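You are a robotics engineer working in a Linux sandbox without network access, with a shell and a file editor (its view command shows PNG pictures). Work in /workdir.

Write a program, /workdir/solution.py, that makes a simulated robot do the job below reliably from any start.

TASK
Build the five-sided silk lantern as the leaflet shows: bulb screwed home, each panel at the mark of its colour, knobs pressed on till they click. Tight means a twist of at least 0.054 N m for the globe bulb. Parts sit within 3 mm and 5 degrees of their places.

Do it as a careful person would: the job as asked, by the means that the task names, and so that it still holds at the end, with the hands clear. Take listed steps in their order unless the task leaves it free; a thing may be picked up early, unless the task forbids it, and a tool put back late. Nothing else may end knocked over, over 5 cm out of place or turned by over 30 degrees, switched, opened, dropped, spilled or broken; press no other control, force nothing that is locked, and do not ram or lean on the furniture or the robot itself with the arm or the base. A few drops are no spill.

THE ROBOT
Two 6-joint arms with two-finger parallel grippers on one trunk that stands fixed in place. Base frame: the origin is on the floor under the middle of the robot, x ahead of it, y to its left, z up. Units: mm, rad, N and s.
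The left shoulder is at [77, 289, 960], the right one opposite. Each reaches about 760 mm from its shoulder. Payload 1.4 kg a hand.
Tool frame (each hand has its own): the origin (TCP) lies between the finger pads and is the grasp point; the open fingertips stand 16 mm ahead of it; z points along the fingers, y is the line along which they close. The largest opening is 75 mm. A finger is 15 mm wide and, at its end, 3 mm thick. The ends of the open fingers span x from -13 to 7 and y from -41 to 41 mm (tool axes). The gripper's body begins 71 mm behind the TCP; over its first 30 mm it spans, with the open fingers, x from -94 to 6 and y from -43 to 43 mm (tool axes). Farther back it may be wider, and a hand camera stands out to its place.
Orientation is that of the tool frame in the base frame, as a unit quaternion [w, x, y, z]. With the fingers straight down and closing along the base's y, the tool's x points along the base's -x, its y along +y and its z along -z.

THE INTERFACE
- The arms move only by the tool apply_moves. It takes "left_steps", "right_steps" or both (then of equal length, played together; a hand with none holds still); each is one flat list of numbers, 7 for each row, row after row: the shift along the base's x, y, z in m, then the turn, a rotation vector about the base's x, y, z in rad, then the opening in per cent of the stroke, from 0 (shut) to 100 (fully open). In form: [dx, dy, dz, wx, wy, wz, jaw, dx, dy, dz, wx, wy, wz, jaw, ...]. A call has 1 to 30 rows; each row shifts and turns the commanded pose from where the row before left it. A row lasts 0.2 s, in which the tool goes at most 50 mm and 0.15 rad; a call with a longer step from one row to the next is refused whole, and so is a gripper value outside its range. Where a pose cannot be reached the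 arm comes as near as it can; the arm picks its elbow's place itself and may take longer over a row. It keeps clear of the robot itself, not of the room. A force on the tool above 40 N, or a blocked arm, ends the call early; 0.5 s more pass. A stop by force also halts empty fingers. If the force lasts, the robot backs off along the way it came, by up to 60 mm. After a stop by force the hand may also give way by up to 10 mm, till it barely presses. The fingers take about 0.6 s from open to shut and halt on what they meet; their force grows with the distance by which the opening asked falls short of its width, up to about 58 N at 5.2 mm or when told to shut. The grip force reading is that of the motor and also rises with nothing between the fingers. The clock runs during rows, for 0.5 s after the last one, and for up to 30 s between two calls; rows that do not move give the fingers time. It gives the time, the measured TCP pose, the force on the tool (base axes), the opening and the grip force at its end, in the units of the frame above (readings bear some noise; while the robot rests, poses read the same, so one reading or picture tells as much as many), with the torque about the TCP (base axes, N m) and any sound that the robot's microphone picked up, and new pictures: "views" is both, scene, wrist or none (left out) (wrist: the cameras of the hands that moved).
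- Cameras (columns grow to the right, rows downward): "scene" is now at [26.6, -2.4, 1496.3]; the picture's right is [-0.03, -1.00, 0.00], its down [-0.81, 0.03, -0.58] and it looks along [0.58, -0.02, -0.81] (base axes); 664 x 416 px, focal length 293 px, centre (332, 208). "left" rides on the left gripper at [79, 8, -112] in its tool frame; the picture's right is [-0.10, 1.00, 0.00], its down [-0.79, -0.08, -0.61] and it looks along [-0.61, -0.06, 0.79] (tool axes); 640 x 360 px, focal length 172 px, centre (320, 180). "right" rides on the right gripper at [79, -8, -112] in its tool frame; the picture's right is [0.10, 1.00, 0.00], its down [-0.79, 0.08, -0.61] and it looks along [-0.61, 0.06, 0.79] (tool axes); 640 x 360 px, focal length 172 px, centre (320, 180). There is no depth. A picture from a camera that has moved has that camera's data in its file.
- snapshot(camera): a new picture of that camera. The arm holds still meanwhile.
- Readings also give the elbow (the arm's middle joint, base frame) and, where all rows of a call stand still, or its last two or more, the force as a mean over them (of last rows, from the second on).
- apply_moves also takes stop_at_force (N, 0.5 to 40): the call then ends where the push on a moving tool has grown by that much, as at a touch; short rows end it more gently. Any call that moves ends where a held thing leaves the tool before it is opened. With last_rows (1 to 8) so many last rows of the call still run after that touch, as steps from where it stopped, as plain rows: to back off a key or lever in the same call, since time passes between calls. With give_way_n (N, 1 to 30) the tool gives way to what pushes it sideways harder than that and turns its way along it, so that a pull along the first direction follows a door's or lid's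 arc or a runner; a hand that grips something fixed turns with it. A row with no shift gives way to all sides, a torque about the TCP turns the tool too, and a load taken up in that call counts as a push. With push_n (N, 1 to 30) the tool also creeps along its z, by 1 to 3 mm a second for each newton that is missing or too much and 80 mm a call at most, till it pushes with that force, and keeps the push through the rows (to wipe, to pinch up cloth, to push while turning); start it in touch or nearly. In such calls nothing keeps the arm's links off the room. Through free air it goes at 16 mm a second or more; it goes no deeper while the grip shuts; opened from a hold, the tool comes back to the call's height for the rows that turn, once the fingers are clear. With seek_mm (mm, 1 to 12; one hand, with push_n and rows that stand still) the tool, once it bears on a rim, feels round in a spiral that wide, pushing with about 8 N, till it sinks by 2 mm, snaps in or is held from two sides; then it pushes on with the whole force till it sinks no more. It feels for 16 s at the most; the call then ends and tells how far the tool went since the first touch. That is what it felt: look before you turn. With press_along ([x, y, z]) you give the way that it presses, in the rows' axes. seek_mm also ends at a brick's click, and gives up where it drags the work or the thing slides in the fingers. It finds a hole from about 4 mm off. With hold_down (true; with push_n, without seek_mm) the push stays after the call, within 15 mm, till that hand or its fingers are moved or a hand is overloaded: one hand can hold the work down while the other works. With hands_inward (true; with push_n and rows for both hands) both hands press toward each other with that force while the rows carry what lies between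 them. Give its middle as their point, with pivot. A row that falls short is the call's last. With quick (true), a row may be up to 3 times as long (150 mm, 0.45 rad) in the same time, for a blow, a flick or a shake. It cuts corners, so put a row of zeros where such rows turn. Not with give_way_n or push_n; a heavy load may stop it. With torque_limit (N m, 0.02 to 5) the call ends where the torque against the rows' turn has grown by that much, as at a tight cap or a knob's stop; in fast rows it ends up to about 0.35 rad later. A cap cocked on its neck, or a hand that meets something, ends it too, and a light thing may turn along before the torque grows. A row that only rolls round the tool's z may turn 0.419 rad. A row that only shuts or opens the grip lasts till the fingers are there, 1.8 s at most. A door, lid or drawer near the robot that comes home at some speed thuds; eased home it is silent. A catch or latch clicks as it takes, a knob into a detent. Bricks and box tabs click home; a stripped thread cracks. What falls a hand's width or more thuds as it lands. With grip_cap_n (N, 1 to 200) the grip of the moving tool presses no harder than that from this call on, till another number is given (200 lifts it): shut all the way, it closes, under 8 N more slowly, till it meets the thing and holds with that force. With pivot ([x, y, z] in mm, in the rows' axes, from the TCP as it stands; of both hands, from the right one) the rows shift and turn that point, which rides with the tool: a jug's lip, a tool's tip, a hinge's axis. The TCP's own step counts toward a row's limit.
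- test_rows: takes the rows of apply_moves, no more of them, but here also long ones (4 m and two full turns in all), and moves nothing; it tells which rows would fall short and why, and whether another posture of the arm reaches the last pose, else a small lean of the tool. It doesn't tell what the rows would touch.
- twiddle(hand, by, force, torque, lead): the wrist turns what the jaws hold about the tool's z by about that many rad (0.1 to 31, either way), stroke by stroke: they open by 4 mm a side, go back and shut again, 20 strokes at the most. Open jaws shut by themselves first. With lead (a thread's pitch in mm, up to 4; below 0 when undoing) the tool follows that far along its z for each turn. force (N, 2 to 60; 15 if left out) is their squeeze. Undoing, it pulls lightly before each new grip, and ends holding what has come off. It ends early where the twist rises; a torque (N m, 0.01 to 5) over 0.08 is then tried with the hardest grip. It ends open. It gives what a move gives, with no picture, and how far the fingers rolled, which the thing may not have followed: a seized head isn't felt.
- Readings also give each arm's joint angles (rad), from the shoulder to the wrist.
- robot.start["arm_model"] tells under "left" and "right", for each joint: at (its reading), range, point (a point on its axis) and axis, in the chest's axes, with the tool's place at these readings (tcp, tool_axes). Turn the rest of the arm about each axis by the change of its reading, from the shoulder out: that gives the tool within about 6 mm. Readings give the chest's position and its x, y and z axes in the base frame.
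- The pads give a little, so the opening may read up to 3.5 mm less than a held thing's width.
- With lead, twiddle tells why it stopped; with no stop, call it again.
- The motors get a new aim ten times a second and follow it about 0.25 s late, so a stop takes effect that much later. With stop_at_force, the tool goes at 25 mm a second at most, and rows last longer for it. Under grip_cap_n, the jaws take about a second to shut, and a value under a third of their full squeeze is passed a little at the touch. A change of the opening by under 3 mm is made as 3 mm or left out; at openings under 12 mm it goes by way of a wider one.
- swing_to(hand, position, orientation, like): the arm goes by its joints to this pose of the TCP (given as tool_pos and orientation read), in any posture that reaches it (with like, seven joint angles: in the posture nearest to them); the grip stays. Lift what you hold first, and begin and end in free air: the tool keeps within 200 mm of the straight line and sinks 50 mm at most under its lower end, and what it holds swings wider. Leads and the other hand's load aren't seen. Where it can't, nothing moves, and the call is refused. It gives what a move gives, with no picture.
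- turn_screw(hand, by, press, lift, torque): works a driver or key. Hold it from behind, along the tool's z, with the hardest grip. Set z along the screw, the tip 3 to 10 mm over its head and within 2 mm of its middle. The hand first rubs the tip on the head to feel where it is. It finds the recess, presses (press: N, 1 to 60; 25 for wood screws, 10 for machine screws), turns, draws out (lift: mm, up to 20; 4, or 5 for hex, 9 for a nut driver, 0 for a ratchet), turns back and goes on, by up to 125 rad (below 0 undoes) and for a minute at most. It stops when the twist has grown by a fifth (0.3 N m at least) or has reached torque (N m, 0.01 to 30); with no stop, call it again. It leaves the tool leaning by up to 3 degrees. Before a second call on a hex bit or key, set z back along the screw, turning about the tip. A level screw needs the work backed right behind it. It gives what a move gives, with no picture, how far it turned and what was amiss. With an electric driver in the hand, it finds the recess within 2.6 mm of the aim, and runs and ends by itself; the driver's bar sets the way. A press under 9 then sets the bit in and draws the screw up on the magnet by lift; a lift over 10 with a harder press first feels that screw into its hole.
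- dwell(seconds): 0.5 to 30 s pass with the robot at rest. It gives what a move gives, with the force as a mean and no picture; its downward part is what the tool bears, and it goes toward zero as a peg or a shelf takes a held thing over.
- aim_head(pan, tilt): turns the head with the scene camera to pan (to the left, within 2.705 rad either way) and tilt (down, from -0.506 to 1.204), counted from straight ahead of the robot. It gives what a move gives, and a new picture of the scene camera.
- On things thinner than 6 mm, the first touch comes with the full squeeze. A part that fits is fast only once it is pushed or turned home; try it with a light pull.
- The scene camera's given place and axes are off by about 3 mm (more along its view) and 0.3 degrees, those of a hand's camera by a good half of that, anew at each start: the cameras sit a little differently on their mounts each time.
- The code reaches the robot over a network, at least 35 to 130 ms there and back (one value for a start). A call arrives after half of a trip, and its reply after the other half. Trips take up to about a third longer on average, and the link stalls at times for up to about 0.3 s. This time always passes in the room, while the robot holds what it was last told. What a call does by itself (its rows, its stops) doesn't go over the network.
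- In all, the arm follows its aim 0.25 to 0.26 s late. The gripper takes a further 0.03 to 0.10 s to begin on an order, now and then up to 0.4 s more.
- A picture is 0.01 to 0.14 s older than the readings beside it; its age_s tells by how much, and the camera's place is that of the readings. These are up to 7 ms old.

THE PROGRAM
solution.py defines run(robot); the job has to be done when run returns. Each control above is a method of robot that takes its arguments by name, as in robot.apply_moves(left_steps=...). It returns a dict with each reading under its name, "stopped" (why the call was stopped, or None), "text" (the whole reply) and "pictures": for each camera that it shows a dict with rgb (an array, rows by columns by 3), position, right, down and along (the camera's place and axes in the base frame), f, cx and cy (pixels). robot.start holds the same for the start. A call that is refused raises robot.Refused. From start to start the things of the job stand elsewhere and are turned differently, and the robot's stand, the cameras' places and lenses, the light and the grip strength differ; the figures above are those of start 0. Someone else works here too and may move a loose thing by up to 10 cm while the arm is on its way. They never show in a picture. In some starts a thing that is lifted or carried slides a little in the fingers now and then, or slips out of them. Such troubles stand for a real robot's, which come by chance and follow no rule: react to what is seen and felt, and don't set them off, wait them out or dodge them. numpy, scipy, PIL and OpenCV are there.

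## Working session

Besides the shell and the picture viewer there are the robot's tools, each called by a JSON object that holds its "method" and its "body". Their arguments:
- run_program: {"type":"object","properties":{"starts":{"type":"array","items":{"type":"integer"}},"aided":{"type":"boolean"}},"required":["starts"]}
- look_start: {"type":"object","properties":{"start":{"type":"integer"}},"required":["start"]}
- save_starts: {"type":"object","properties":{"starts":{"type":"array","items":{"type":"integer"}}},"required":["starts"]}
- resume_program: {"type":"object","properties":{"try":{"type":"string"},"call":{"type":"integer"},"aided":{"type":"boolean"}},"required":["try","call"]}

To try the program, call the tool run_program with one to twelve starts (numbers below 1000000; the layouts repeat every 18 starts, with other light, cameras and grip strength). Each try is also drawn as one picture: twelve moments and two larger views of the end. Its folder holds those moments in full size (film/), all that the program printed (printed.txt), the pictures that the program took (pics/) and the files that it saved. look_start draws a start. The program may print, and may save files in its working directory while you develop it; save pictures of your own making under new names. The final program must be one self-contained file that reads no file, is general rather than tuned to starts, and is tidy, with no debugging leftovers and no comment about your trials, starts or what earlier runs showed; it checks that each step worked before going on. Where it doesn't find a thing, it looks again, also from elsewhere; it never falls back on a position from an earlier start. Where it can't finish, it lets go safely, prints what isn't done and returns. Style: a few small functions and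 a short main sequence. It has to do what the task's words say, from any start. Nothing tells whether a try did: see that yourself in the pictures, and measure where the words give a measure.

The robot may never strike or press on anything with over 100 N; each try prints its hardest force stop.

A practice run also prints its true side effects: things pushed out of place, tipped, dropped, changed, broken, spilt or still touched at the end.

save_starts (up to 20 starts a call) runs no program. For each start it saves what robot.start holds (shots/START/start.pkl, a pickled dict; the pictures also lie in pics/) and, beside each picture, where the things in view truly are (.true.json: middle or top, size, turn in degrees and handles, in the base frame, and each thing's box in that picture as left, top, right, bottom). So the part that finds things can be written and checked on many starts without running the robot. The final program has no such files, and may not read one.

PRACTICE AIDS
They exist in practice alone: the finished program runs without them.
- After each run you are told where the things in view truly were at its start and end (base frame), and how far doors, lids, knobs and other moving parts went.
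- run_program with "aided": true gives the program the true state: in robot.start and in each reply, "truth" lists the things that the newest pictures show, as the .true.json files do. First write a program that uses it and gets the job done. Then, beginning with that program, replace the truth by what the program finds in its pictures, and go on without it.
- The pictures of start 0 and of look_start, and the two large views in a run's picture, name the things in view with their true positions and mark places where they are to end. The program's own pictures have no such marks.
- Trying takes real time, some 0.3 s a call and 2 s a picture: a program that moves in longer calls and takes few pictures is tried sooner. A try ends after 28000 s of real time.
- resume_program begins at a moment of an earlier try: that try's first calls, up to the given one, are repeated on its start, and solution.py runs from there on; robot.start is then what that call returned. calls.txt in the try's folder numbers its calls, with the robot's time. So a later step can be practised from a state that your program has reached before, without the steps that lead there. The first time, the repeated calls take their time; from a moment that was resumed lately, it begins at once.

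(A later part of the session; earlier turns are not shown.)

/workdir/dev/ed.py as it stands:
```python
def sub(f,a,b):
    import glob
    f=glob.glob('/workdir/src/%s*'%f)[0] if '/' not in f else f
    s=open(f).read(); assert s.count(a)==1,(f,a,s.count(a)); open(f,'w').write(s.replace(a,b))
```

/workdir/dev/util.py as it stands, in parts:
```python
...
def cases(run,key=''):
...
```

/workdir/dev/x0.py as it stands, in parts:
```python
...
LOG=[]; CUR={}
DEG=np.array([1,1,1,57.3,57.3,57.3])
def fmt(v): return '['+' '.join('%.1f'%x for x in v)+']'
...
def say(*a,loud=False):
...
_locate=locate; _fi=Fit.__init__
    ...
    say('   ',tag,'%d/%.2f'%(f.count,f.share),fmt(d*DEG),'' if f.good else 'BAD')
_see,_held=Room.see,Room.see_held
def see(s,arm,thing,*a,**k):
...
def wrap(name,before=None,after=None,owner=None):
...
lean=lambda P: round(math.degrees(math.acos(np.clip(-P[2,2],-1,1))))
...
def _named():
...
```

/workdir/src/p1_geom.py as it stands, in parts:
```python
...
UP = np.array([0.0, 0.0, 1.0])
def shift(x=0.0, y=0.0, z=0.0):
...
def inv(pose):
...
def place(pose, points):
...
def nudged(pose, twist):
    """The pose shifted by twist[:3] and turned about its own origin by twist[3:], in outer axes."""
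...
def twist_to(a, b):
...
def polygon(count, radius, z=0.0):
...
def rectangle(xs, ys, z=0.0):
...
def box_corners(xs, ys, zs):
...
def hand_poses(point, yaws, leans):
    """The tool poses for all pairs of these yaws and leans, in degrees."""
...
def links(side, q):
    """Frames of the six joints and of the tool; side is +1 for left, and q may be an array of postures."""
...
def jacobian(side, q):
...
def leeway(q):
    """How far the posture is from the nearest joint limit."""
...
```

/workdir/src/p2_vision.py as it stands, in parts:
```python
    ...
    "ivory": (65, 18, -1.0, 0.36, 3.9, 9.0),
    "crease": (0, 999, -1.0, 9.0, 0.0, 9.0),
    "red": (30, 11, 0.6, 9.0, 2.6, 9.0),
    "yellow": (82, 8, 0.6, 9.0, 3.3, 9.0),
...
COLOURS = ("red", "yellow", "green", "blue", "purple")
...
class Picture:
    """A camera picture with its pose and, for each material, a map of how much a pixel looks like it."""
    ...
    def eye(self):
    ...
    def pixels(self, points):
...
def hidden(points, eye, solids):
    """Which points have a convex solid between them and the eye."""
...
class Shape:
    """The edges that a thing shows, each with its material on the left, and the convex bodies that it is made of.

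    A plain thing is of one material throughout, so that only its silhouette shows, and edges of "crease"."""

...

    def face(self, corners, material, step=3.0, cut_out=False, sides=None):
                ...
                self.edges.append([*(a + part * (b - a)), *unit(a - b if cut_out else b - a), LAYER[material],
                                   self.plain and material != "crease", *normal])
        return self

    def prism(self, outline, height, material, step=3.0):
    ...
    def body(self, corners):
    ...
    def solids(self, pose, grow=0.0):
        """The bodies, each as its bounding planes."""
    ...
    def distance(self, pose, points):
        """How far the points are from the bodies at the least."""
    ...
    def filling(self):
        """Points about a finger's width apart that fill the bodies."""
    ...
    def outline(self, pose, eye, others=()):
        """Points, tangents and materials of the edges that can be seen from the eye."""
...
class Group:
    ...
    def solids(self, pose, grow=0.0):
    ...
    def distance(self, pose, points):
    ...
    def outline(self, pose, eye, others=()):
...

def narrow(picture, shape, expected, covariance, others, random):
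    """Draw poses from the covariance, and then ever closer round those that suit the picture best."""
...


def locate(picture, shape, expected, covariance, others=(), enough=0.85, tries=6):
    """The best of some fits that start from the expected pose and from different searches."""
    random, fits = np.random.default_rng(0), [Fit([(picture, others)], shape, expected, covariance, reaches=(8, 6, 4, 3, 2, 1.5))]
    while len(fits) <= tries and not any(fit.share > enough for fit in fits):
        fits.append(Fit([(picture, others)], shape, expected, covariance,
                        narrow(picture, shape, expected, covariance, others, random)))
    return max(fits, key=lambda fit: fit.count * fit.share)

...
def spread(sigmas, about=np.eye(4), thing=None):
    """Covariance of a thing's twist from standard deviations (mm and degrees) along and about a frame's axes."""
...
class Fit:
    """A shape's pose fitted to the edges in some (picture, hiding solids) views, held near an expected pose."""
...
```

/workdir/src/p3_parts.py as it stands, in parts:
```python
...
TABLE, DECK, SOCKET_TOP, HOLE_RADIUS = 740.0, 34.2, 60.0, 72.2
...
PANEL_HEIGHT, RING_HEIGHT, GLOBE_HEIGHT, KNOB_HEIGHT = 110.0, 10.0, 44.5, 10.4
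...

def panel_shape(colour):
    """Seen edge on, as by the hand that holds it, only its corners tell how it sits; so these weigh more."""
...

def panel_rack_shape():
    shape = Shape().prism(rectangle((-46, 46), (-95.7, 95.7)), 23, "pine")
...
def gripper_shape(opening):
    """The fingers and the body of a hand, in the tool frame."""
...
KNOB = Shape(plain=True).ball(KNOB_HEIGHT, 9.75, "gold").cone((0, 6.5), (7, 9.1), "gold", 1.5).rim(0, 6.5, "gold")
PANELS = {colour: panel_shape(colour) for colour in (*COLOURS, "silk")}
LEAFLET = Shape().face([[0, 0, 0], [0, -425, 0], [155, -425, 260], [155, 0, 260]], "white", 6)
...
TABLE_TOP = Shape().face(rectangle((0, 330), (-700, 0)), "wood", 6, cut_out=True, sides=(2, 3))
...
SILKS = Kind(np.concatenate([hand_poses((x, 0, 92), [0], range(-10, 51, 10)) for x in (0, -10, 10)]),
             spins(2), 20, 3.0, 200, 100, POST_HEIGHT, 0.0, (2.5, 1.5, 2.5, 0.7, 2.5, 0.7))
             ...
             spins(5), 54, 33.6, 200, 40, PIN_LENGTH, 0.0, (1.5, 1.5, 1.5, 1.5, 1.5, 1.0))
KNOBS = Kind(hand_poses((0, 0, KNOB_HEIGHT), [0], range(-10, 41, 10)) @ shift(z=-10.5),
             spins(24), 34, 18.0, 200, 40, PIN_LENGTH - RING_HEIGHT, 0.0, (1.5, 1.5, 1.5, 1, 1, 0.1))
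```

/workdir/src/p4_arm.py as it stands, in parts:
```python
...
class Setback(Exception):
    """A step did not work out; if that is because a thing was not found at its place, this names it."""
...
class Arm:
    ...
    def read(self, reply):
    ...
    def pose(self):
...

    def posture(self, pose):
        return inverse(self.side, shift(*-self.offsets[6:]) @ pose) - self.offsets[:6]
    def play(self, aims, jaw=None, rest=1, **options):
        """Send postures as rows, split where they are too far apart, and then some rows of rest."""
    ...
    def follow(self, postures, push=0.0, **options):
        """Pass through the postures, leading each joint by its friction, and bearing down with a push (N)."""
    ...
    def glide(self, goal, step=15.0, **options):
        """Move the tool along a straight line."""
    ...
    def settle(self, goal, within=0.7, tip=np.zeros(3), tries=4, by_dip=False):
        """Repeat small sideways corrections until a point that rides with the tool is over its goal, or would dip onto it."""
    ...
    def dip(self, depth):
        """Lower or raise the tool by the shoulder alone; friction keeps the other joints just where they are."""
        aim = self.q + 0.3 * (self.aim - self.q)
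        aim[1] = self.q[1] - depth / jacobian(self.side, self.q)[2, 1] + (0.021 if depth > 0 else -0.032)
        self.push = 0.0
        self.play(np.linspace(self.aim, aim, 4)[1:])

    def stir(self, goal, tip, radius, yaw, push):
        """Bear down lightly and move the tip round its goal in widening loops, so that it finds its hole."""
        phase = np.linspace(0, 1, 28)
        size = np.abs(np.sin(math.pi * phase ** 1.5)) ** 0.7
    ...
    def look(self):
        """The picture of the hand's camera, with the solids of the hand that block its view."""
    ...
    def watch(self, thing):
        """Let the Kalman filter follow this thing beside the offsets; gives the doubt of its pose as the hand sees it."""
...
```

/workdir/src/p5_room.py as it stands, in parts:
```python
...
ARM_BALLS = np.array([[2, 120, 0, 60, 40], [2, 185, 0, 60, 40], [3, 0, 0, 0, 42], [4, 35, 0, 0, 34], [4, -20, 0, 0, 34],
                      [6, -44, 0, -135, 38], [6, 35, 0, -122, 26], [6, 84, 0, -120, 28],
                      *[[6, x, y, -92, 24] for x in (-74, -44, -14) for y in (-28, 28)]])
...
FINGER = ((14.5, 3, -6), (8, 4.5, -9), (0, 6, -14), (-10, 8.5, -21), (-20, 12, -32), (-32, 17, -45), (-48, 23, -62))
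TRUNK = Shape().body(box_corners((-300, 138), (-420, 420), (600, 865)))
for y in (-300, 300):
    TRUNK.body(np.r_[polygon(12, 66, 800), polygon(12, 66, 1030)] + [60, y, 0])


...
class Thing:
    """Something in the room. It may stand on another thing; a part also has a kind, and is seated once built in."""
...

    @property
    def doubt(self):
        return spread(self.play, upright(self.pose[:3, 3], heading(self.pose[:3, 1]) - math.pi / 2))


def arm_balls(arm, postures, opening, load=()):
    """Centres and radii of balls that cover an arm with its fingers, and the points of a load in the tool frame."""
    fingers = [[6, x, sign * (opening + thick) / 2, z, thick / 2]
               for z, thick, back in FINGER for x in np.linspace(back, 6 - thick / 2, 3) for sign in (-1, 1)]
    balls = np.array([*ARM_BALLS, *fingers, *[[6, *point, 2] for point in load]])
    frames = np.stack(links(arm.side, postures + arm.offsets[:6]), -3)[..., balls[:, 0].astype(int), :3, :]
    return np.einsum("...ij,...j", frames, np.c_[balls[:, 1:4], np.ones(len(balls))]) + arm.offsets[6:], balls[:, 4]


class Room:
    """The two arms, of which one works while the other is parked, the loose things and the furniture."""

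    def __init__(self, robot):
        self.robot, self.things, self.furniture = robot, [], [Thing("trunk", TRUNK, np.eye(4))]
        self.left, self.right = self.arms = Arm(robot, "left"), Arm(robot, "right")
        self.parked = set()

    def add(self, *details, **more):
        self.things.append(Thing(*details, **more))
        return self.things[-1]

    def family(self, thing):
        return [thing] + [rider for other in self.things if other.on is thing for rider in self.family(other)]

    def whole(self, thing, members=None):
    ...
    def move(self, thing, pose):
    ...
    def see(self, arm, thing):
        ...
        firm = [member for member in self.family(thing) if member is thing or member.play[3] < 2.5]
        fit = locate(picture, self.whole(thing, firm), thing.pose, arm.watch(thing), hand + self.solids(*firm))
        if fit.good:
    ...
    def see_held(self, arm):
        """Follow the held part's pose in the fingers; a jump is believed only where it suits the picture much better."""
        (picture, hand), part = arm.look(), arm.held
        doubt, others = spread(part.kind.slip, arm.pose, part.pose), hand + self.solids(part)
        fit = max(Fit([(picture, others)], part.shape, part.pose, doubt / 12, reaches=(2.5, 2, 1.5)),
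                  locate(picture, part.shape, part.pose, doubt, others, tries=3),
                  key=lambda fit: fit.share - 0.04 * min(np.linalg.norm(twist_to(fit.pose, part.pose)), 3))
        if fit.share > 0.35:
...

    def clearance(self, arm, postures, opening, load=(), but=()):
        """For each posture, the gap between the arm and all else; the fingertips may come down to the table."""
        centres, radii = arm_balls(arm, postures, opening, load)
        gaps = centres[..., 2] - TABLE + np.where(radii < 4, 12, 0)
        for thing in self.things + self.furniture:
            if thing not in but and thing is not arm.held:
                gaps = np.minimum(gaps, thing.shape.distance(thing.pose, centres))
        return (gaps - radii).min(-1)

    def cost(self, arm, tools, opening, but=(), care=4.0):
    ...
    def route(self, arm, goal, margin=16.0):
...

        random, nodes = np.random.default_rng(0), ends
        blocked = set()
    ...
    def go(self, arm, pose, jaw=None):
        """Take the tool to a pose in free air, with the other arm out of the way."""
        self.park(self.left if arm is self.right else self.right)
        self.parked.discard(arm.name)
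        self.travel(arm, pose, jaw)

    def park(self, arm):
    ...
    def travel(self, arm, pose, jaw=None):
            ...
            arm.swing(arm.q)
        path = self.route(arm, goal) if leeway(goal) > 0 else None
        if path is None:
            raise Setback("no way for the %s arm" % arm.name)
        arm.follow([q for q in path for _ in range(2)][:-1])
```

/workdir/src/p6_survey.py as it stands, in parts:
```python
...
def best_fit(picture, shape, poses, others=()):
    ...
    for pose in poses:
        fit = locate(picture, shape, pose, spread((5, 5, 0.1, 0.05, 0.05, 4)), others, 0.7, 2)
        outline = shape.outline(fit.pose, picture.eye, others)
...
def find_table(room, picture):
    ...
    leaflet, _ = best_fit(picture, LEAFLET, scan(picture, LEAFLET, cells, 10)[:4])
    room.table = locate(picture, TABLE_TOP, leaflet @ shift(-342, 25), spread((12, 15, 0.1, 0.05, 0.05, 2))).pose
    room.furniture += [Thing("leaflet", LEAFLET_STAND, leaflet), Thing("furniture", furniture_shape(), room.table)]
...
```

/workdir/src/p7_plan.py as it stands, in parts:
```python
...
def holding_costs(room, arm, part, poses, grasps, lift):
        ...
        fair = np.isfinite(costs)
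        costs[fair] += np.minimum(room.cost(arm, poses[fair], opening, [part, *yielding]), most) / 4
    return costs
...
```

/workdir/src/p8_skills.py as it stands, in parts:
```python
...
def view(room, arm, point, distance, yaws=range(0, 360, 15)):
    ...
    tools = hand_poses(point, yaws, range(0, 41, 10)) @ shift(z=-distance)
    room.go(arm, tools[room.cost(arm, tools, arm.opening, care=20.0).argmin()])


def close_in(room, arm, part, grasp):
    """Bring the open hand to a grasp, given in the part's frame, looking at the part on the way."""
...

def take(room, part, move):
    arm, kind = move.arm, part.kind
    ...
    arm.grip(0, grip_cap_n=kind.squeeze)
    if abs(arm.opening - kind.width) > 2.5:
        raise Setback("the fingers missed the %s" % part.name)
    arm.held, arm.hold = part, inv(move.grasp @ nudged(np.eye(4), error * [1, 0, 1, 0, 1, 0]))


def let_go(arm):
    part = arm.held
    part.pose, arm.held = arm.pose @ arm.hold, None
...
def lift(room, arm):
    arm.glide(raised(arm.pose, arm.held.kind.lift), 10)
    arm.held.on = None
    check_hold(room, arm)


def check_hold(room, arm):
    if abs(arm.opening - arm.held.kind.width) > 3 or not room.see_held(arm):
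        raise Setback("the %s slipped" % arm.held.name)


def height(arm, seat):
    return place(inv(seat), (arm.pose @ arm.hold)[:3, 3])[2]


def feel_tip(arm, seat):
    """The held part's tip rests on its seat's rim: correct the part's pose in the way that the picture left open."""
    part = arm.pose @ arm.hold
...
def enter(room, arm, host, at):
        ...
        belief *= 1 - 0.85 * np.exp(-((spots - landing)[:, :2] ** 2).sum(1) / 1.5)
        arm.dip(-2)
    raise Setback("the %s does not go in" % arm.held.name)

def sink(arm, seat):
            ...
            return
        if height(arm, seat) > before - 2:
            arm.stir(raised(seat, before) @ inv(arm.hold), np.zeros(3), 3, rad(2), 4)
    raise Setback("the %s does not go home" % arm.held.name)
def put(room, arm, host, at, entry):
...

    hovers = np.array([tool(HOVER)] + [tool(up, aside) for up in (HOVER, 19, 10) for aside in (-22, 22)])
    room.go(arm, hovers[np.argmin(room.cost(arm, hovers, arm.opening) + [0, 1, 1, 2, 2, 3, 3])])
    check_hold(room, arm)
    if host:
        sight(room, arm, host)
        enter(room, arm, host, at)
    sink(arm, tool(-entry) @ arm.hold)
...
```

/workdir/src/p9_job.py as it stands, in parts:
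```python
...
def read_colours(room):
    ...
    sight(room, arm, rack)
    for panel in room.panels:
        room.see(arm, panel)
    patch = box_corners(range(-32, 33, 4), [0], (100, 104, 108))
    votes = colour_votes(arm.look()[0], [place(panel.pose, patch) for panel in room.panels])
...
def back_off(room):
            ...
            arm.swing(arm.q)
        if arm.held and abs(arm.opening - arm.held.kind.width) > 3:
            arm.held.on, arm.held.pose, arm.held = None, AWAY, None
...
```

```bash
cd /workdir/dev
python - <<'E'
from ed import sub
# vision: extra views
sub('p2','''def locate(picture, shape, expected, covariance, others=(), enough=0.85, tries=6):
    """The best of some fits that start from the expected pose and from different searches."""
    random, fits = np.random.default_rng(0), [Fit([(picture, others)], shape, expected, covariance, reaches=(8, 6, 4, 3, 2, 1.5))]
    while len(fits) <= tries and not any(fit.share > enough for fit in fits):
        fits.append(Fit([(picture, others)], shape, expected, covariance,
                        narrow(picture, shape, expected, covariance, others, random)))''','''def locate(views, shape, expected, covariance, enough=0.85, tries=6):
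    """The best of some fits that start from the expected pose and from different searches in the first view."""
    random, fits = np.random.default_rng(0), [Fit(views, shape, expected, covariance, reaches=(8, 6, 4, 3, 2, 1.5))]
    while len(fits) <= tries and not any(fit.share > enough for fit in fits):
        fits.append(Fit(views, shape, expected, covariance, narrow(*views[0], shape, expected, covariance, random)))''')
sub('p2','def narrow(picture, shape, expected, covariance, others, random):','def narrow(picture, others, shape, expected, covariance, random):')
sub('p2','''    "crease": (0, 999, -1.0, 9.0, 0.0, 9.0),\n''','')
sub('p2','''so that only its silhouette shows, and edges of "crease"."""''','''so that only its silhouette shows."""''')
sub('p2','''self.plain and material != "crease", *normal])''','''self.plain, *normal])''')
s=open('../src/p3_parts.py').read()
a=s.index('def panel_shape'); b=s.index('def panel_rack_shape')
s=s[:a]+s[b:]
s=s.replace('PANELS = {colour: panel_shape(colour) for colour in (*COLOURS, "silk")}','PANELS = {colour: Shape(plain=True).prism(rectangle((-37, 37), (-2, 2)), PANEL_HEIGHT, colour, 4)\n          for colour in (*COLOURS, "silk")}')
s=s.replace('range(-10, 41, 10)) @ shift(z=-10.5)','range(-30, 41, 10)) @ shift(z=-10.5)')
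open('../src/p3_parts.py','w').write(s)
sub('p6','locate(picture, shape, pose, spread((5, 5, 0.1, 0.05, 0.05, 4)), others, 0.7, 2)','locate([(picture, others)], shape, pose, spread((5, 5, 0.1, 0.05, 0.05, 4)), 0.7, 2)')
sub('p6','locate(picture, TABLE_TOP,','locate([(picture, ())], TABLE_TOP,')
# arm
sub('p4','''        """Lower or raise the tool by the shoulder alone; friction keeps the other joints just where they are."""
        aim = self.q + 0.3 * (self.aim - self.q)
        aim[1] = self.q[1] - depth / jacobian(self.side, self.q)[2, 1] + (0.021 if depth > 0 else -0.032)
        self.push = 0.0
        self.play(np.linspace(self.aim, aim, 4)[1:])
''','''        """Lower or raise the tool by the shoulder alone; friction keeps the other joints just where they are."""
        goal, aim, self.push = self.pose[2, 3] - depth, self.q + 0.3 * (self.aim - self.q), 0.0
        aim[1] = self.q[1] + (0.02 if depth > 0 else -0.014)
        for _ in range(3):
            aim[1] += (goal - self.pose[2, 3]) / jacobian(self.side, self.q)[2, 1]
            self.play(np.linspace(self.aim, aim, 4)[1:])
            if (self.pose[2, 3] - goal) * np.sign(depth) < 1.5 or self.force[2] * np.sign(depth) > 3.5:
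                return
''')
# room
sub('p5','''TRUNK = Shape().body(box_corners((-300, 138), (-420, 420), (600, 865)))
for y in (-300, 300):
    TRUNK.body(np.r_[polygon(12, 66, 800), polygon(12, 66, 1030)] + [60, y, 0])
''','''# The robot keeps these wider balls off its trunk.
GUARD_BALLS = np.array([[3, 0, 0, 0, 50], [4, -15, 0, 0, 34], [6, 83, 0, -118, 30],
                        *[[6, x, sign * y, z, r] for sign in (-1, 1)
                          for x, y, z, r in ((-11, 39, -49, 34), (-70, 31, -65, 42), (0, 22, 14, 18))]])
TRUNK = Shape().body(box_corners((-300, 160), (-430, 430), (600, 860)))
for y in (-300, 300):
    TRUNK.body(np.r_[polygon(12, 58, 800), polygon(12, 58, 1015)] + [60, y, 0])
''')
sub('p5','''def arm_balls(arm, postures, opening, load=()):
    """Centres and radii of balls that cover an arm with its fingers, and the points of a load in the tool frame."""
    fingers = [[6, x, sign * (opening + thick) / 2, z, thick / 2]
               for z, thick, back in FINGER for x in np.linspace(back, 6 - thick / 2, 3) for sign in (-1, 1)]
    balls = np.array([*ARM_BALLS, *fingers, *[[6, *point, 2] for point in load]])
    frames''','''def arm_balls(opening, load=()):
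    """Balls that cover an arm with its fingers, and the points of a load in the tool frame."""
    fingers = [[6, x, sign * (opening + thick) / 2, z, thick / 2]
               for z, thick, back in FINGER for x in np.linspace(back, 6 - thick / 2, 3) for sign in (-1, 1)]
    return np.array([*ARM_BALLS, *fingers, *[[6, *point, 2] for point in load]])


def carried(arm, postures, balls):
    """Centres and radii of an arm's balls in these postures."""
    frames''')
sub('p5','''+ arm.offsets[6:], balls[:, 4]

''','''+ arm.offsets[6:], balls[:, 4]


def bulk(arm):
    """The room that an arm takes up, and needs for going down."""
    centres, radii = carried(arm, arm.q, arm_balls(arm.opening))
    points = np.vstack([centres + (radii[:, None] + 10) * way for way in (*np.eye(3), *-np.eye(3))])
    return Thing("arm", Shape().body(np.r_[points, points - 140 * UP]), np.eye(4))

''')
sub('p5','''    """The two arms, of which one works while the other is parked, the loose things and the furniture."""''','''    """The two arms, of which one works while the other is parked or looks on, the loose things and the furniture."""''')
sub('p5','''robot, [], [Thing("trunk", TRUNK, np.eye(4))]''','''robot, [], []''')
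sub('p5','''        self.parked = set()

''','''        self.parked = set()

    def other(self, arm):
        return self.left if arm is self.right else self.right

    def lookers(self, arm):
        return [looker for looker in (self.other(arm), arm) if looker.name not in self.parked]

''')
sub('p5','''        fit = locate(picture, self.whole(thing, firm), thing.pose, arm.watch(thing), hand + self.solids(*firm))''','''        fit = locate([(picture, hand + self.solids(*firm))], self.whole(thing, firm), thing.pose, arm.watch(thing))''')
sub('p5','''        (picture, hand), part = arm.look(), arm.held
        doubt, others = spread(part.kind.slip, arm.pose, part.pose), hand + self.solids(part)
        fit = max(Fit([(picture, others)], part.shape, part.pose, doubt / 12, reaches=(2.5, 2, 1.5)),
                  locate(picture, part.shape, part.pose, doubt, others, tries=3),
''','''        (pictures, hands), part = zip(*[looker.look() for looker in self.lookers(arm)]), arm.held
        views = [(picture, sum(hands, self.solids(part))) for picture in pictures]
        doubt = spread(part.kind.slip, arm.pose, part.pose)
        fit = max(Fit(views, part.shape, part.pose, doubt / 12, reaches=(2.5, 2, 1.5)),
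                  locate(views, part.shape, part.pose, doubt, tries=3),
''')
sub('p5','''        centres, radii = arm_balls(arm, postures, opening, load)
        gaps = centres[..., 2] - TABLE + np.where(radii < 4, 12, 0)
        for thing in self.things + self.furniture:
            if thing not in but and thing is not arm.held:
                gaps = np.minimum(gaps, thing.shape.distance(thing.pose, centres))
        return (gaps - radii).min(-1)
''','''        centres, radii = carried(arm, postures, arm_balls(opening, load))
        gaps = centres[..., 2] - TABLE + np.where(radii < 4, 12, 0)
        for thing in self.things + self.furniture + [bulk(other) for other in self.lookers(arm) if shared and other is not arm]:
            if thing not in but and thing is not arm.held:
                gaps = np.minimum(gaps, thing.shape.distance(thing.pose, centres))
        guards, widths = carried(arm, postures, GUARD_BALLS)
        return np.minimum((gaps - radii).min(-1), (TRUNK.distance(np.eye(4), guards) - widths).min(-1))
''')
E
grep -n "parked" ../src/*.py
```

```text
../src/p5_room.py:55:    """The two arms, of which one works while the other is parked or looks on, the loose things and the furniture."""
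../src/p5_room.py:60:        self.parked = set()
../src/p5_room.py:66:        return [looker for looker in (self.other(arm), arm) if looker.name not in self.parked]
../src/p5_room.py:162:        self.parked.discard(arm.name)
../src/p5_room.py:166:        if arm.name not in self.parked:
../src/p5_room.py:168:            self.parked.add(arm.name)
../src/p9_job.py:129:        if arm.name not in room.parked:
```

```bash
cd /workdir/dev; python - <<'E'
from ed import sub
s=open('../src/p5_room.py').read()
a=s.index('def carried'); b=s.index('class Room')
s=s[:a]+'''def carried(arm, postures, balls, offsets):
    """Centres and radii of an arm's balls in these postures."""
    frames = np.stack(links(arm.side, postures + offsets[:6]), -3)[..., balls[:, 0].astype(int), :3, :]
    return np.einsum("...ij,...j", frames, np.c_[balls[:, 1:4], np.ones(len(balls))]) + offsets[6:], balls[:, 4]


def bulk(arm):
    """The room that an arm takes up, and needs for going down."""
    centres, radii = carried(arm, arm.q, arm_balls(arm.opening), arm.offsets)
    points = np.vstack([centres + (radii[:, None] + 10) * way for way in (*np.eye(3), *-np.eye(3))])
    return Thing("arm", Shape().body(np.r_[points, points - 140 * UP]), np.eye(4))


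'''+s[b:]
a=s.index('    def clearance'); b=s.index('        random, nodes =')
s=s[:a]+'''    def clearance(self, arm, postures, opening, load=(), but=(), also=()):
        """For each posture, the gap between the arm and all else; the fingertips may come down to the table."""
        centres, radii = carried(arm, postures, arm_balls(opening, load), arm.offsets)
        gaps = centres[..., 2] - TABLE + np.where(radii < 4, 12, 0)
        for thing in (*self.things, *self.furniture, *also):
            if thing not in but and thing is not arm.held:
                gaps = np.minimum(gaps, thing.shape.distance(thing.pose, centres))
        guards, widths = carried(arm, postures, GUARD_BALLS, np.zeros(9))
        return np.minimum((gaps - radii).min(-1), (TRUNK.distance(np.eye(4), guards) - widths).min(-1))

    def cost(self, arm, tools, opening, care=4.0, **obstacles):
        """How awkward tool poses are: leaning, near a joint's limit or near things; infinite where impossible."""
        postures = arm.posture(tools)
        cost = 1 + tools[..., 2, 2] + (0.06 / np.maximum(leeway(postures) - 0.05, 1e-6)) ** 2
        fair = cost < 6
        if fair.any():
            cost[fair] += (care / np.maximum(self.clearance(arm, postures[fair], opening, **obstacles), 1e-6)) ** 2
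        return np.where(cost < 12, cost, np.inf)

    def route(self, arm, goal, margin):
        """Postures that lead to the goal posture past everything, from a roadmap that is checked as needed."""
        load = place(arm.hold, arm.held.shape.filling()) if arm.held else ()
        opening = max(arm.opening, 0 if arm.held else arm.jaw)
        also, ends = [bulk(looker) for looker in self.lookers(arm) if looker is not arm], np.array([arm.q, goal])
        at_ends = self.clearance(arm, ends, opening, load, also=also) - 1.5

        def free(postures):
            allowed = (at_ends + 2.5 * margin * np.abs(postures[:, None] - ends).max(-1)).min(1)
            return self.clearance(arm, postures, opening, load, also=also) > np.minimum(allowed, margin)

'''+s[b:]
open('../src/p5_room.py','w').write(s)
sub('p5','''        self.park(self.left if arm is self.right else self.right)
        self.parked.discard(arm.name)
        self.travel''','''        self.park(self.other(arm))
        self.travel''')
sub('p5','''        path = self.route(arm, goal) if leeway(goal) > 0 else None
        if path is None:
            raise Setback("no way for the %s arm" % arm.name)
        arm.follow([q for q in path for _ in range(2)][:-1])
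''','''        for margin in (16.0, 8.0) if leeway(goal) > 0 else ():
            path = self.route(arm, goal, margin)
            if path is not None:
                self.parked.discard(arm.name)
                return arm.follow([q for q in path for _ in range(2)][:-1])
        raise Setback("no way for the %s arm" % arm.name)
''')
sub('p7','opening, [part, *yielding]), most)','opening, but=[part, *yielding]), most)')
s=open('../src/p8_skills.py').read()
a=s.index('def close_in'); b=s.index('def take')
s=s[:a]+'''def look_on(room, arm):
    """A hand sees its panel only edge on: bring the other one to where it sees the face, and what lies below."""
    other, part = room.other(arm), arm.held
    angles, downs, distances = box_corners(np.radians([*range(-45, 46, 15), *range(135, 226, 15)]), (0.2, 0.6), (190, 240)).T
    eyes = place(part.pose, np.c_[np.sin(angles), np.cos(angles), downs] * (distances / np.hypot(1, downs))[:, None])
    tools = hand_poses((0, 0, 0), range(0, 360, 15), range(0, 51, 10))
    tools = np.array([shift(*eye) for eye in eyes])[:, None] @ tools @ shift(*-other.mount[:3, 3])
    points = place(inv(tools), place(part.pose, box_corners((-45, 0, 45), [0], (-110, -40, 30, 110))))
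    ahead = place(inv(other.mount), points)
    blocked = hidden(points.reshape(-1, 3), other.mount[:3, 3], gripper_shape(other.opening).solids(np.eye(4), 3))
    seen = np.all(np.abs(ahead[..., :2]) < ahead[..., 2:] * [1.6, 0.95], -1) & ~blocked.reshape(points.shape[:-1])
    costs = 8 * (1 - seen.mean(-1)) + (2 * np.sin(angles) ** 2 + distances / 100)[:, None]
    fair = seen.mean(-1) > 0.7
    costs = costs[fair] + room.cost(other, tools[fair], other.opening, 30.0, also=[bulk(arm)])
    if np.isfinite(costs).any():
        room.travel(other, tools[fair][costs.argmin()])


def close_in(room, arm, part, grasp):
    """Bring the open hand to a grasp, given in the part's frame, looking at the part on the way."""
    room.go(arm, part.pose @ grasp @ shift(z=-STAND_OFF), part.kind.opening)
    for distance in (32.0, 0.0):
        if part.on and (distance or part.kind is SILKS):
            sight(room, arm, part.on)
        if part.kind is not SILKS:
            sight(room, arm, part)
        goal = part.pose @ grasp @ shift(z=-distance)
        arm.glide(goal, 12 if distance else 6)
        arm.settle(goal, 1.5 if distance else 1.0)


'''+s[b:]
open('../src/p8_skills.py','w').write(s)
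sub('p8','room.cost(arm, tools, arm.opening, care=20.0)','room.cost(arm, tools, arm.opening, 20.0)')
sub('p8','''    arm.held.on = None
    check_hold(room, arm)


def check_hold(room, arm):
    if abs(arm.opening - arm.held.kind.width) > 3 or not room.see_held(arm):
        raise Setback("the %s slipped" % arm.held.name)
''','''    arm.held.on = None
    if not arm.grips:
        raise Setback("the %s slipped out" % arm.held.name)
    if arm.held.kind is not SILKS:
        room.see_held(arm)


def take_aim(room, arm, host):
    """See afresh where the host is, and how the part sits in the fingers."""
    for looker in room.lookers(arm) if host else ():
        looker.picture = None
        sight(room, looker, host)
    if not (arm.grips and room.see_held(arm)):
        raise Setback("the %s slipped" % arm.held.name)
''')
sub('p8','''            check_hold(room, arm)
            sight(room, arm, host)
        seat''','''            take_aim(room, arm, host)
        seat''')
sub('p8','''        arm.dip(-2)
''','''        arm.dip(height(arm, seat) - kind.entry - 3)
''')
sub('p8','''        if height(arm, seat) > before - 2:
''','''        if np.linalg.norm(twist_to(seat, arm.pose @ arm.hold)[:2]) > 7:
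            break
        if height(arm, seat) > before - 2:
''')
sub('p8','''    room.go(arm, hovers[np.argmin(room.cost(arm, hovers, arm.opening) + [0, 1, 1, 2, 2, 3, 3])])
    check_hold(room, arm)
    if host:
        sight(room, arm, host)
        enter''','''    spot = np.argmin(room.cost(arm, np.array([tool(*hover) for hover in hovers]), arm.opening) + [0, 1, 1, 2, 2, 3, 3])
    room.go(arm, tool(*hovers[spot]))
    if arm.held.kind is SILKS:
        look_on(room, arm)
    take_aim(room, arm, host)
    arm.settle(tool(*hovers[spot]), 1.5)
    if host:
        enter''')
sub('p8','''    hovers = np.array([tool(HOVER)] + [tool(up, aside) for up in (HOVER, 19, 10) for aside in (-22, 22)])''','''    hovers = [(HOVER, 0), *itertools.product((HOVER, 19, 10), (-22, 22))]''')
sub('p8','    spot = np.argmin','    best = np.argmin'); 
s=open('../src/p8_skills.py').read().replace('hovers[spot]','hovers[best]'); open('../src/p8_skills.py','w').write(s)
sub('p4','''    def posture(self, pose):''','''    @property
    def grips(self):
        """Whether the opening is that of the part that should be in the fingers."""
        return abs(self.opening - self.held.kind.width) < min(3.0, self.held.kind.width / 2)

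    def posture(self, pose):''')
sub('p8','''    if abs(arm.opening - kind.width) > 2.5:
        raise Setback("the fingers missed the %s" % part.name)
    arm.held, arm.hold = part, inv(move.grasp @ nudged(np.eye(4), error * [1, 0, 1, 0, 1, 0]))
''','''    arm.held, arm.hold = part, inv(move.grasp @ nudged(np.eye(4), error * [1, 0, 1, 0, 1, 0]))
    if not arm.grips:
        arm.held = None
        raise Setback("the fingers missed the %s" % part.name)
''')
sub('p9','''        if arm.held and abs(arm.opening - arm.held.kind.width) > 3:''','''        if arm.held and not arm.grips:''')
sub('p9','''    for panel in room.panels:
        room.see(arm, panel)
''','''    for panel in room.panels:
        room.see(arm, panel)
''')
E
sed -n '/^def close_in/,/^def take/p' ../src/p8_skills.py
```

```text
def close_in(room, arm, part, grasp):
    """Bring the open hand to a grasp, given in the part's frame, looking at the part on the way."""
    room.go(arm, part.pose @ grasp @ shift(z=-STAND_OFF), part.kind.opening)
    for distance in (32.0, 0.0):
        if part.on and (distance or part.kind is SILKS):
            sight(room, arm, part.on)
        if part.kind is not SILKS:
            sight(room, arm, part)
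        goal = part.pose @ grasp @ shift(z=-distance)
        arm.glide(goal, 12 if distance else 6)
        arm.settle(goal, 1.5 if distance else 1.0)


def take(room, part, move):
```

```bash
cd /workdir/dev; python - <<'E'
from ed import sub
sub('p8','''    for distance in (32.0, 0.0):
        if part.on and (distance or part.kind is SILKS):
            sight(room, arm, part.on)
        if part.kind is not SILKS:
            sight(room, arm, part)
''','''    for distance in (38.0, 0.0):
        if part.on:
            sight(room, arm, part.on)
        if part.kind is SILKS:
            room.see(arm, part)
        else:
            sight(room, arm, part)
''')
E
cat > a57.py <<'E'
from util import *
for run in sys.argv[2:]:
  for c in cases(run,sys.argv[1]):
    if 'rack' in c['tag']: continue
    f=locate([(c['pic'],c['others'])],c['shape'],c['E'],c['cov'])
    top=lambda P: place(inv(c['E'])@P,110*UP)[:2].round(1)
    print(run,c['n'],c['tag'],'%.2f'%c['share'],top(c['pose']),'-> %d/%.2f'%(f.count,f.share),top(f.pose))
E
OMP_NUM_THREADS=1 python a57.py 'r see' 32:1 32:2 32:6 2>&1 | grep "panel" | head -70
```

```text
32:1 300 r see panel 0.53 [ 1.5 -8.5] -> 24/0.57 [ 2.  -8.3]
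32:1 300 r see panel 0.47 [2.2 4.7] -> 31/0.57 [2.7 5.6]
32:1 300 r see panel 0.51 [ 1.8 -4.1] -> 35/0.56 [ 3.1 -3.6]
32:1 300 r see panel 0.75 [ 1.1 -5.6] -> 53/0.79 [ 0.4 -5.4]
32:1 300 r see panel 0.66 [-2.9 -0.4] -> 49/0.73 [3.2 4. ]
32:1 303 r see yellow panel 0.51 [1.2 1.9] -> 33/0.61 [-4.   2.2]
32:1 305 r see yellow panel 0.68 [-3.4  0.3] -> 41/0.59 [0.1 0.4]
32:1 341 r see yellow panel 0.79 [0.1 0.4] -> 26/0.76 [0.1 0.5]
32:1 344 r see blue panel 0.52 [-3.6  3.5] -> 39/0.58 [0.6 3.7]
32:1 348 r see blue panel 0.39 [-0.5  0.3] -> 31/0.45 [-0.9  0.5]
32:1 352 r see blue panel 0.67 [4.4 1.1] -> 35/0.65 [3.5 1.1]
32:1 358 r see blue panel 0.39 [1.5 1.2] -> 27/0.39 [0.  1.2]
32:1 362 r see blue panel 0.58 [-0.4  0.4] -> 40/0.67 [-0.6  0.6]
32:1 368 r see blue panel 0.41 [2.  0.5] -> 28/0.41 [0.1 0.8]
32:1 372 r see blue panel 0.72 [2.5 0.2] -> 41/0.66 [-0.7  0.5]
32:1 377 r see blue panel 0.38 [-5.   1.3] -> 23/0.33 [-0.3  1.1]
32:2 291 r see panel 0.71 [-1.3 -2.7] -> 66/0.78 [-3.2 -2.8]
32:2 291 r see panel 0.60 [-0.6  6.7] -> 44/0.66 [-0.8  6.6]
32:2 291 r see panel 0.81 [-1.9 -0.1] -> 53/0.79 [ 2.7 -3.1]
32:2 291 r see panel 0.64 [ 0.9 -3.3] -> 41/0.73 [ 0.6 -3.2]
32:2 291 r see panel 0.83 [1.6 6.9] -> 34/0.87 [1.4 6.9]
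32:2 294 r see yellow panel 0.79 [-2.2  0.6] -> 47/0.78 [-2.2  0.6]
32:2 297 r see yellow panel 0.45 [ 0.5 -2.1] -> 71/0.47 [ 0.5 -2.3]
32:2 301 r see yellow panel 0.82 [-0.9  0.3] -> 53/0.82 [-1.5  0.2]
32:2 307 r see yellow panel 0.57 [ 0.8 -1.4] -> 47/0.54 [ 0.6 -1.4]
32:2 345 r see yellow panel 0.60 [ 0.2 -0.3] -> 15/0.75 [ 0.1 -0.3]
32:2 348 r see blue panel 0.75 [-0.8  0.9] -> 42/0.66 [-0.5  0.8]
32:2 351 r see blue panel 0.55 [-0.  -1.5] -> 38/0.48 [ 0.6 -1.5]
32:6 326 r see panel 0.62 [-1.8 -4.7] -> 23/0.51 [-1.2 -4.8]
32:6 326 r see panel 0.54 [-2.7  4.3] -> 34/0.59 [0.3 6.2]
32:6 326 r see panel 0.52 [ 0.  -4.4] -> 43/0.64 [ 0.8 -4.3]
32:6 326 r see panel 0.78 [-0.1 -5.4] -> 44/0.66 [ 0.9 -4.8]
32:6 326 r see panel 0.46 [1.6 4.5] -> 42/0.63 [1.1 4.3]
32:6 329 r see yellow panel 0.75 [-2.6  1.2] -> 37/0.64 [-2.4  1.4]
32:6 332 r see yellow panel 0.43 [-0.3 -1.5] -> 40/0.34 [-0.  -1.7]
32:6 336 r see yellow panel 0.88 [-0.6  0.5] -> 53/0.83 [-2.   0.6]
32:6 340 r see yellow panel 0.51 [ 0.7 -1.5] -> 49/0.54 [-0.2 -1.5]
32:6 379 r see yellow panel 1.00 [ 0.  -0.3] -> 26/0.96 [-0.  -0.3]
32:6 382 r see blue panel 0.47 [5.3 3.1] -> 23/0.38 [-1.4  1.5]
32:6 386 r see blue panel 0.62 [2.3 3.3] -> 30/0.56 [-0.3  3.4]
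32:6 389 r see blue panel 0.25 [-1.7 -2.2] -> 29/0.19 [-0.1 -2.2]
32:6 393 r see blue panel 0.46 [-2.4 -1.3] -> 28/0.45 [-0.  -1.3]
32:6 397 r see blue panel 0.53 [-2.9 -1.2] -> 32/0.53 [-1.6 -1.2]
32:6 399 r see blue panel 0.22 [ 0.4 -2.4] -> 17/0.20 [ 0.  -2.5]
```

```bash
cd /workdir/dev; python - <<'E'
s=open('x0.py').read()
a=s.index('def locate('); b=s.index('_see,_held=')
s=s[:a]+'''def locate(views,shape,expected,cov,*a,**k):
    f=_locate(views,shape,expected,cov,*a,**k); CUR['fit']=(f,views,shape,expected); CUR['cov']=cov; return f
_pi=Picture.__init__
def _pi2(s,data):
    _pi(s,data); s.entry=next((r for r in reversed(LOG) if r['pictures']),None)
Picture.__init__=_pi2
def _logfit(tag,own=None):
    f,views,shape,E=CUR['fit']; names={id(v):k for k,v in _named().items()}
    for pic,oth in views:
        e=pic.entry
        e.setdefault('fits',[]).append((tag,pic.pixels(shape.outline(f.pose,pic.eye,oth)[0]),pic.pixels(shape.outline(E,pic.eye,oth)[0]))); e['cam']=pic.pose.copy()
        e.setdefault('refit',[]).append(dict(tag=tag,members=[(names.get(id(m)),at) for m,at in getattr(shape,'members',[(shape,np.eye(4))])],E=E,cov=CUR['cov'],others=[o.astype(np.float32) for o in oth],cam=pic.pose.copy(),pose=f.pose,share=f.share,count=f.count,mates=[p.entry['n'] for p,_ in views]))
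    d=twist_to(E,f.pose) if own is None else twist_to(inv(own)@E,inv(own)@f.pose)
    say('   ',tag,'%d/%.2f'%(f.count,f.share),fmt(d*DEG),'' if f.good else 'BAD')
'''+s[b:]
s+='''_travel=Room.travel
def travel(s,arm,pose,jaw=None):
    try: _travel(s,arm,pose,jaw)
    except Setback as e:
        if 'no way' in str(e): g=arm.posture(pose); say('NOWAY',fmt(arm.q*57.3),fmt(g*57.3),'leeway %.2f'%leeway(g),fmt(s.clearance(arm,np.array([arm.q,g]),arm.opening,place(arm.hold,arm.held.shape.filling()) if arm.held else ())))
        raise
Room.travel=travel
wrap('look_on',None,lambda r,room,arm: say('  witness at',fmt(place(inv(arm.held.pose)@room.other(arm).pose,room.other(arm).mount[:3,3])),'lean',lean(room.other(arm).pose)))
'''
open('x0.py','w').write(s)
E
cat a41.py; sed -n 1,60p a33.py
```

```text
from a33 import *
def desc(m):
    l=lambda P: '%d'%round(math.degrees(math.acos(np.clip(-(P@m.grasp)[2,2],-1,1))))
    return '%s%.1f(%s>%s)'%(m.arm.name[0],m.cost,l(m.start),l(m.end))
def sim(room,part,host,ats):
    out=''
    for _ in range(3):
        try: m,d=next_move(room,part,host.pose@np.array(ats))
        except Setback: out+='FAIL'; part.pose=host.pose@ats[0]; break
        out+=desc(m); part.pose=m.end
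        if d: break
        out+='+'
    part.on=host; part.seated=True; return out
if __name__=='__main__':
 for s in map(int,sys.argv[1:]):
    t=time.time(); room=saved_room(s); B=room.base; goal=work_place(room); m=best_move(room,B,B.pose,goal); tw=twist_to(B.pose,goal)
    o=['%d base %s moved %d/%d rR %d rL %d %s'%(s,goal[:2,3].round(),np.linalg.norm(tw[:3]),math.degrees(tw[5]),np.linalg.norm(goal[:2,3]-[60,-300]),np.linalg.norm(goal[:2,3]-[60,300]),desc(m))]; B.pose=goal
    o.append('bulb '+sim(room,room.bulb,B,[shift(z=BULB_CAUGHT)]))
    far=lambda ats,host,sd: sorted(ats,key=lambda at:-np.linalg.norm((host.pose@at)[:3,3]-shoulder(sd)))
    o.append('\n   posts '+' '.join(sim(room,p,B,[at]) for p,at in zip(room.posts,far([corner(k) for k in range(5)],B,-1))))
    o.append('\n   pan '+' '.join(sim(room,p,B,[side(room.marks.index(p.name.split()[0]))]) for p in room.panels))
    o.append('ring '+sim(room,room.ring,B,[shift(z=DECK+POST_HEIGHT)])); o.append('\n   knobs')
    for _ in range(5):
        k=max((k for k in room.knobs if not k.seated),key=lambda k:table_gaps(room,k.pose[None,:3,3],[k])[0])
        o.append(sim(room,k,room.ring,vacant(room,room.ring,[shift(*p) for p in polygon(5,HOLE_RADIUS,10)])))
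    print(*o,'%ds'%(time.time()-t),flush=True)
from util import *
import util
class Fake:
    Refused=Exception
    def __init__(s,f):
        s.L=pickle.load(open(f,'rb')); s.start=s.L[0]; s.r=next(r for r in s.L if r['call']=='aim_head')
    def aim_head(s,**k): return s.r
def fake_room(f):
    room=Room(Fake(f)); room.parked={'left','right'}; return room
def saved_room(s):
    room=fake_room(f'/workdir/runs/021_start{s}/log.pkl'); d=pickle.load(open(f'/workdir/tmp/room{s}.pkl','rb')); room.leaflet=d['leaflet']; room.table=d['table']; room.furniture+=[Thing('leaflet',LEAFLET_STAND,room.leaflet),Thing("furniture", furniture_shape(), room.table)]; stock(room)
    for t,(n,P) in zip(room.things,d['things']):
        t.name,t.pose=n,P
        if n.endswith(' panel'): t.shape=PANELS[n.split()[0]]
    room.marks=d['marks']; return room
if __name__=='__main__':
  ims=[]; _bf=util.best_fit
  def bf(*a,**k):
    f=_bf(*a,**k); sh.append('%.2f'%(f[1])); return f
  util.best_fit=bf
  for s in map(int,sys.argv[2:]):
    room=fake_room(glob.glob(f'/workdir/runs/{int(sys.argv[1]):03d}_start{s}/log.pkl')[0]); t=time.time(); sh=[]; survey(room); T=room.robot.r['truth']
    room.leaflet=room.furniture[1].pose; pickle.dump(dict(leaflet=room.leaflet,table=room.table,things=[(t.name,t.pose) for t in room.things],marks=room.marks),open(f'/workdir/tmp/room{s}.pkl','wb'))
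    out=[]
    for th in room.things:
        c={'base':[10.13,0,30],'ring':[0,0,5],'bulb':[0,0,32.5],'post':[0,0,58],'knob':[0,0,10]}.get(th.name,[0,0,55])
        key=th.name.split()[0] if 'rack' not in th.name else 'xx'; tt=[x for x in T if key in x['name'] and (key!='bulb' or 'globe' in x['name'])]
        if tt and key not in('post','knob','ring'):
            d=min(np.linalg.norm(place(th.pose@r,np.array(c,float))[:2]-x['centre'][:2]) for x in tt for r in (spins(5) if key=='base' else spins(1))); out.append('%s%.0f'%(key[0:2],d))
    tb=truth_base([x for x in T if 'base' in x['name']][0]); k0=round((heading(tb[:3,0])-heading(room.base.pose[:3,0]))/FIFTH)
    print(s,' '.join(sh),'|',' '.join(out),''.join(room.marks[(k+k0)%5][0] for k in range(5)),'%.0fs'%(time.time()-t))
    p=Picture(room.robot.r['pictures']['scene']); c=p.pixels(place(room.leaflet,np.array([-180.,-200,0])))
    ims.append(overlay(p,[(th.shape,th.pose,room.solids(th)) for th in room.things],2,(c[0]-130,c[1]-70,c[0]+130,c[1]+90),rad=4))
  sheet(ims,3,'/workdir/tmp/a%s.png'%sys.argv[2])
```

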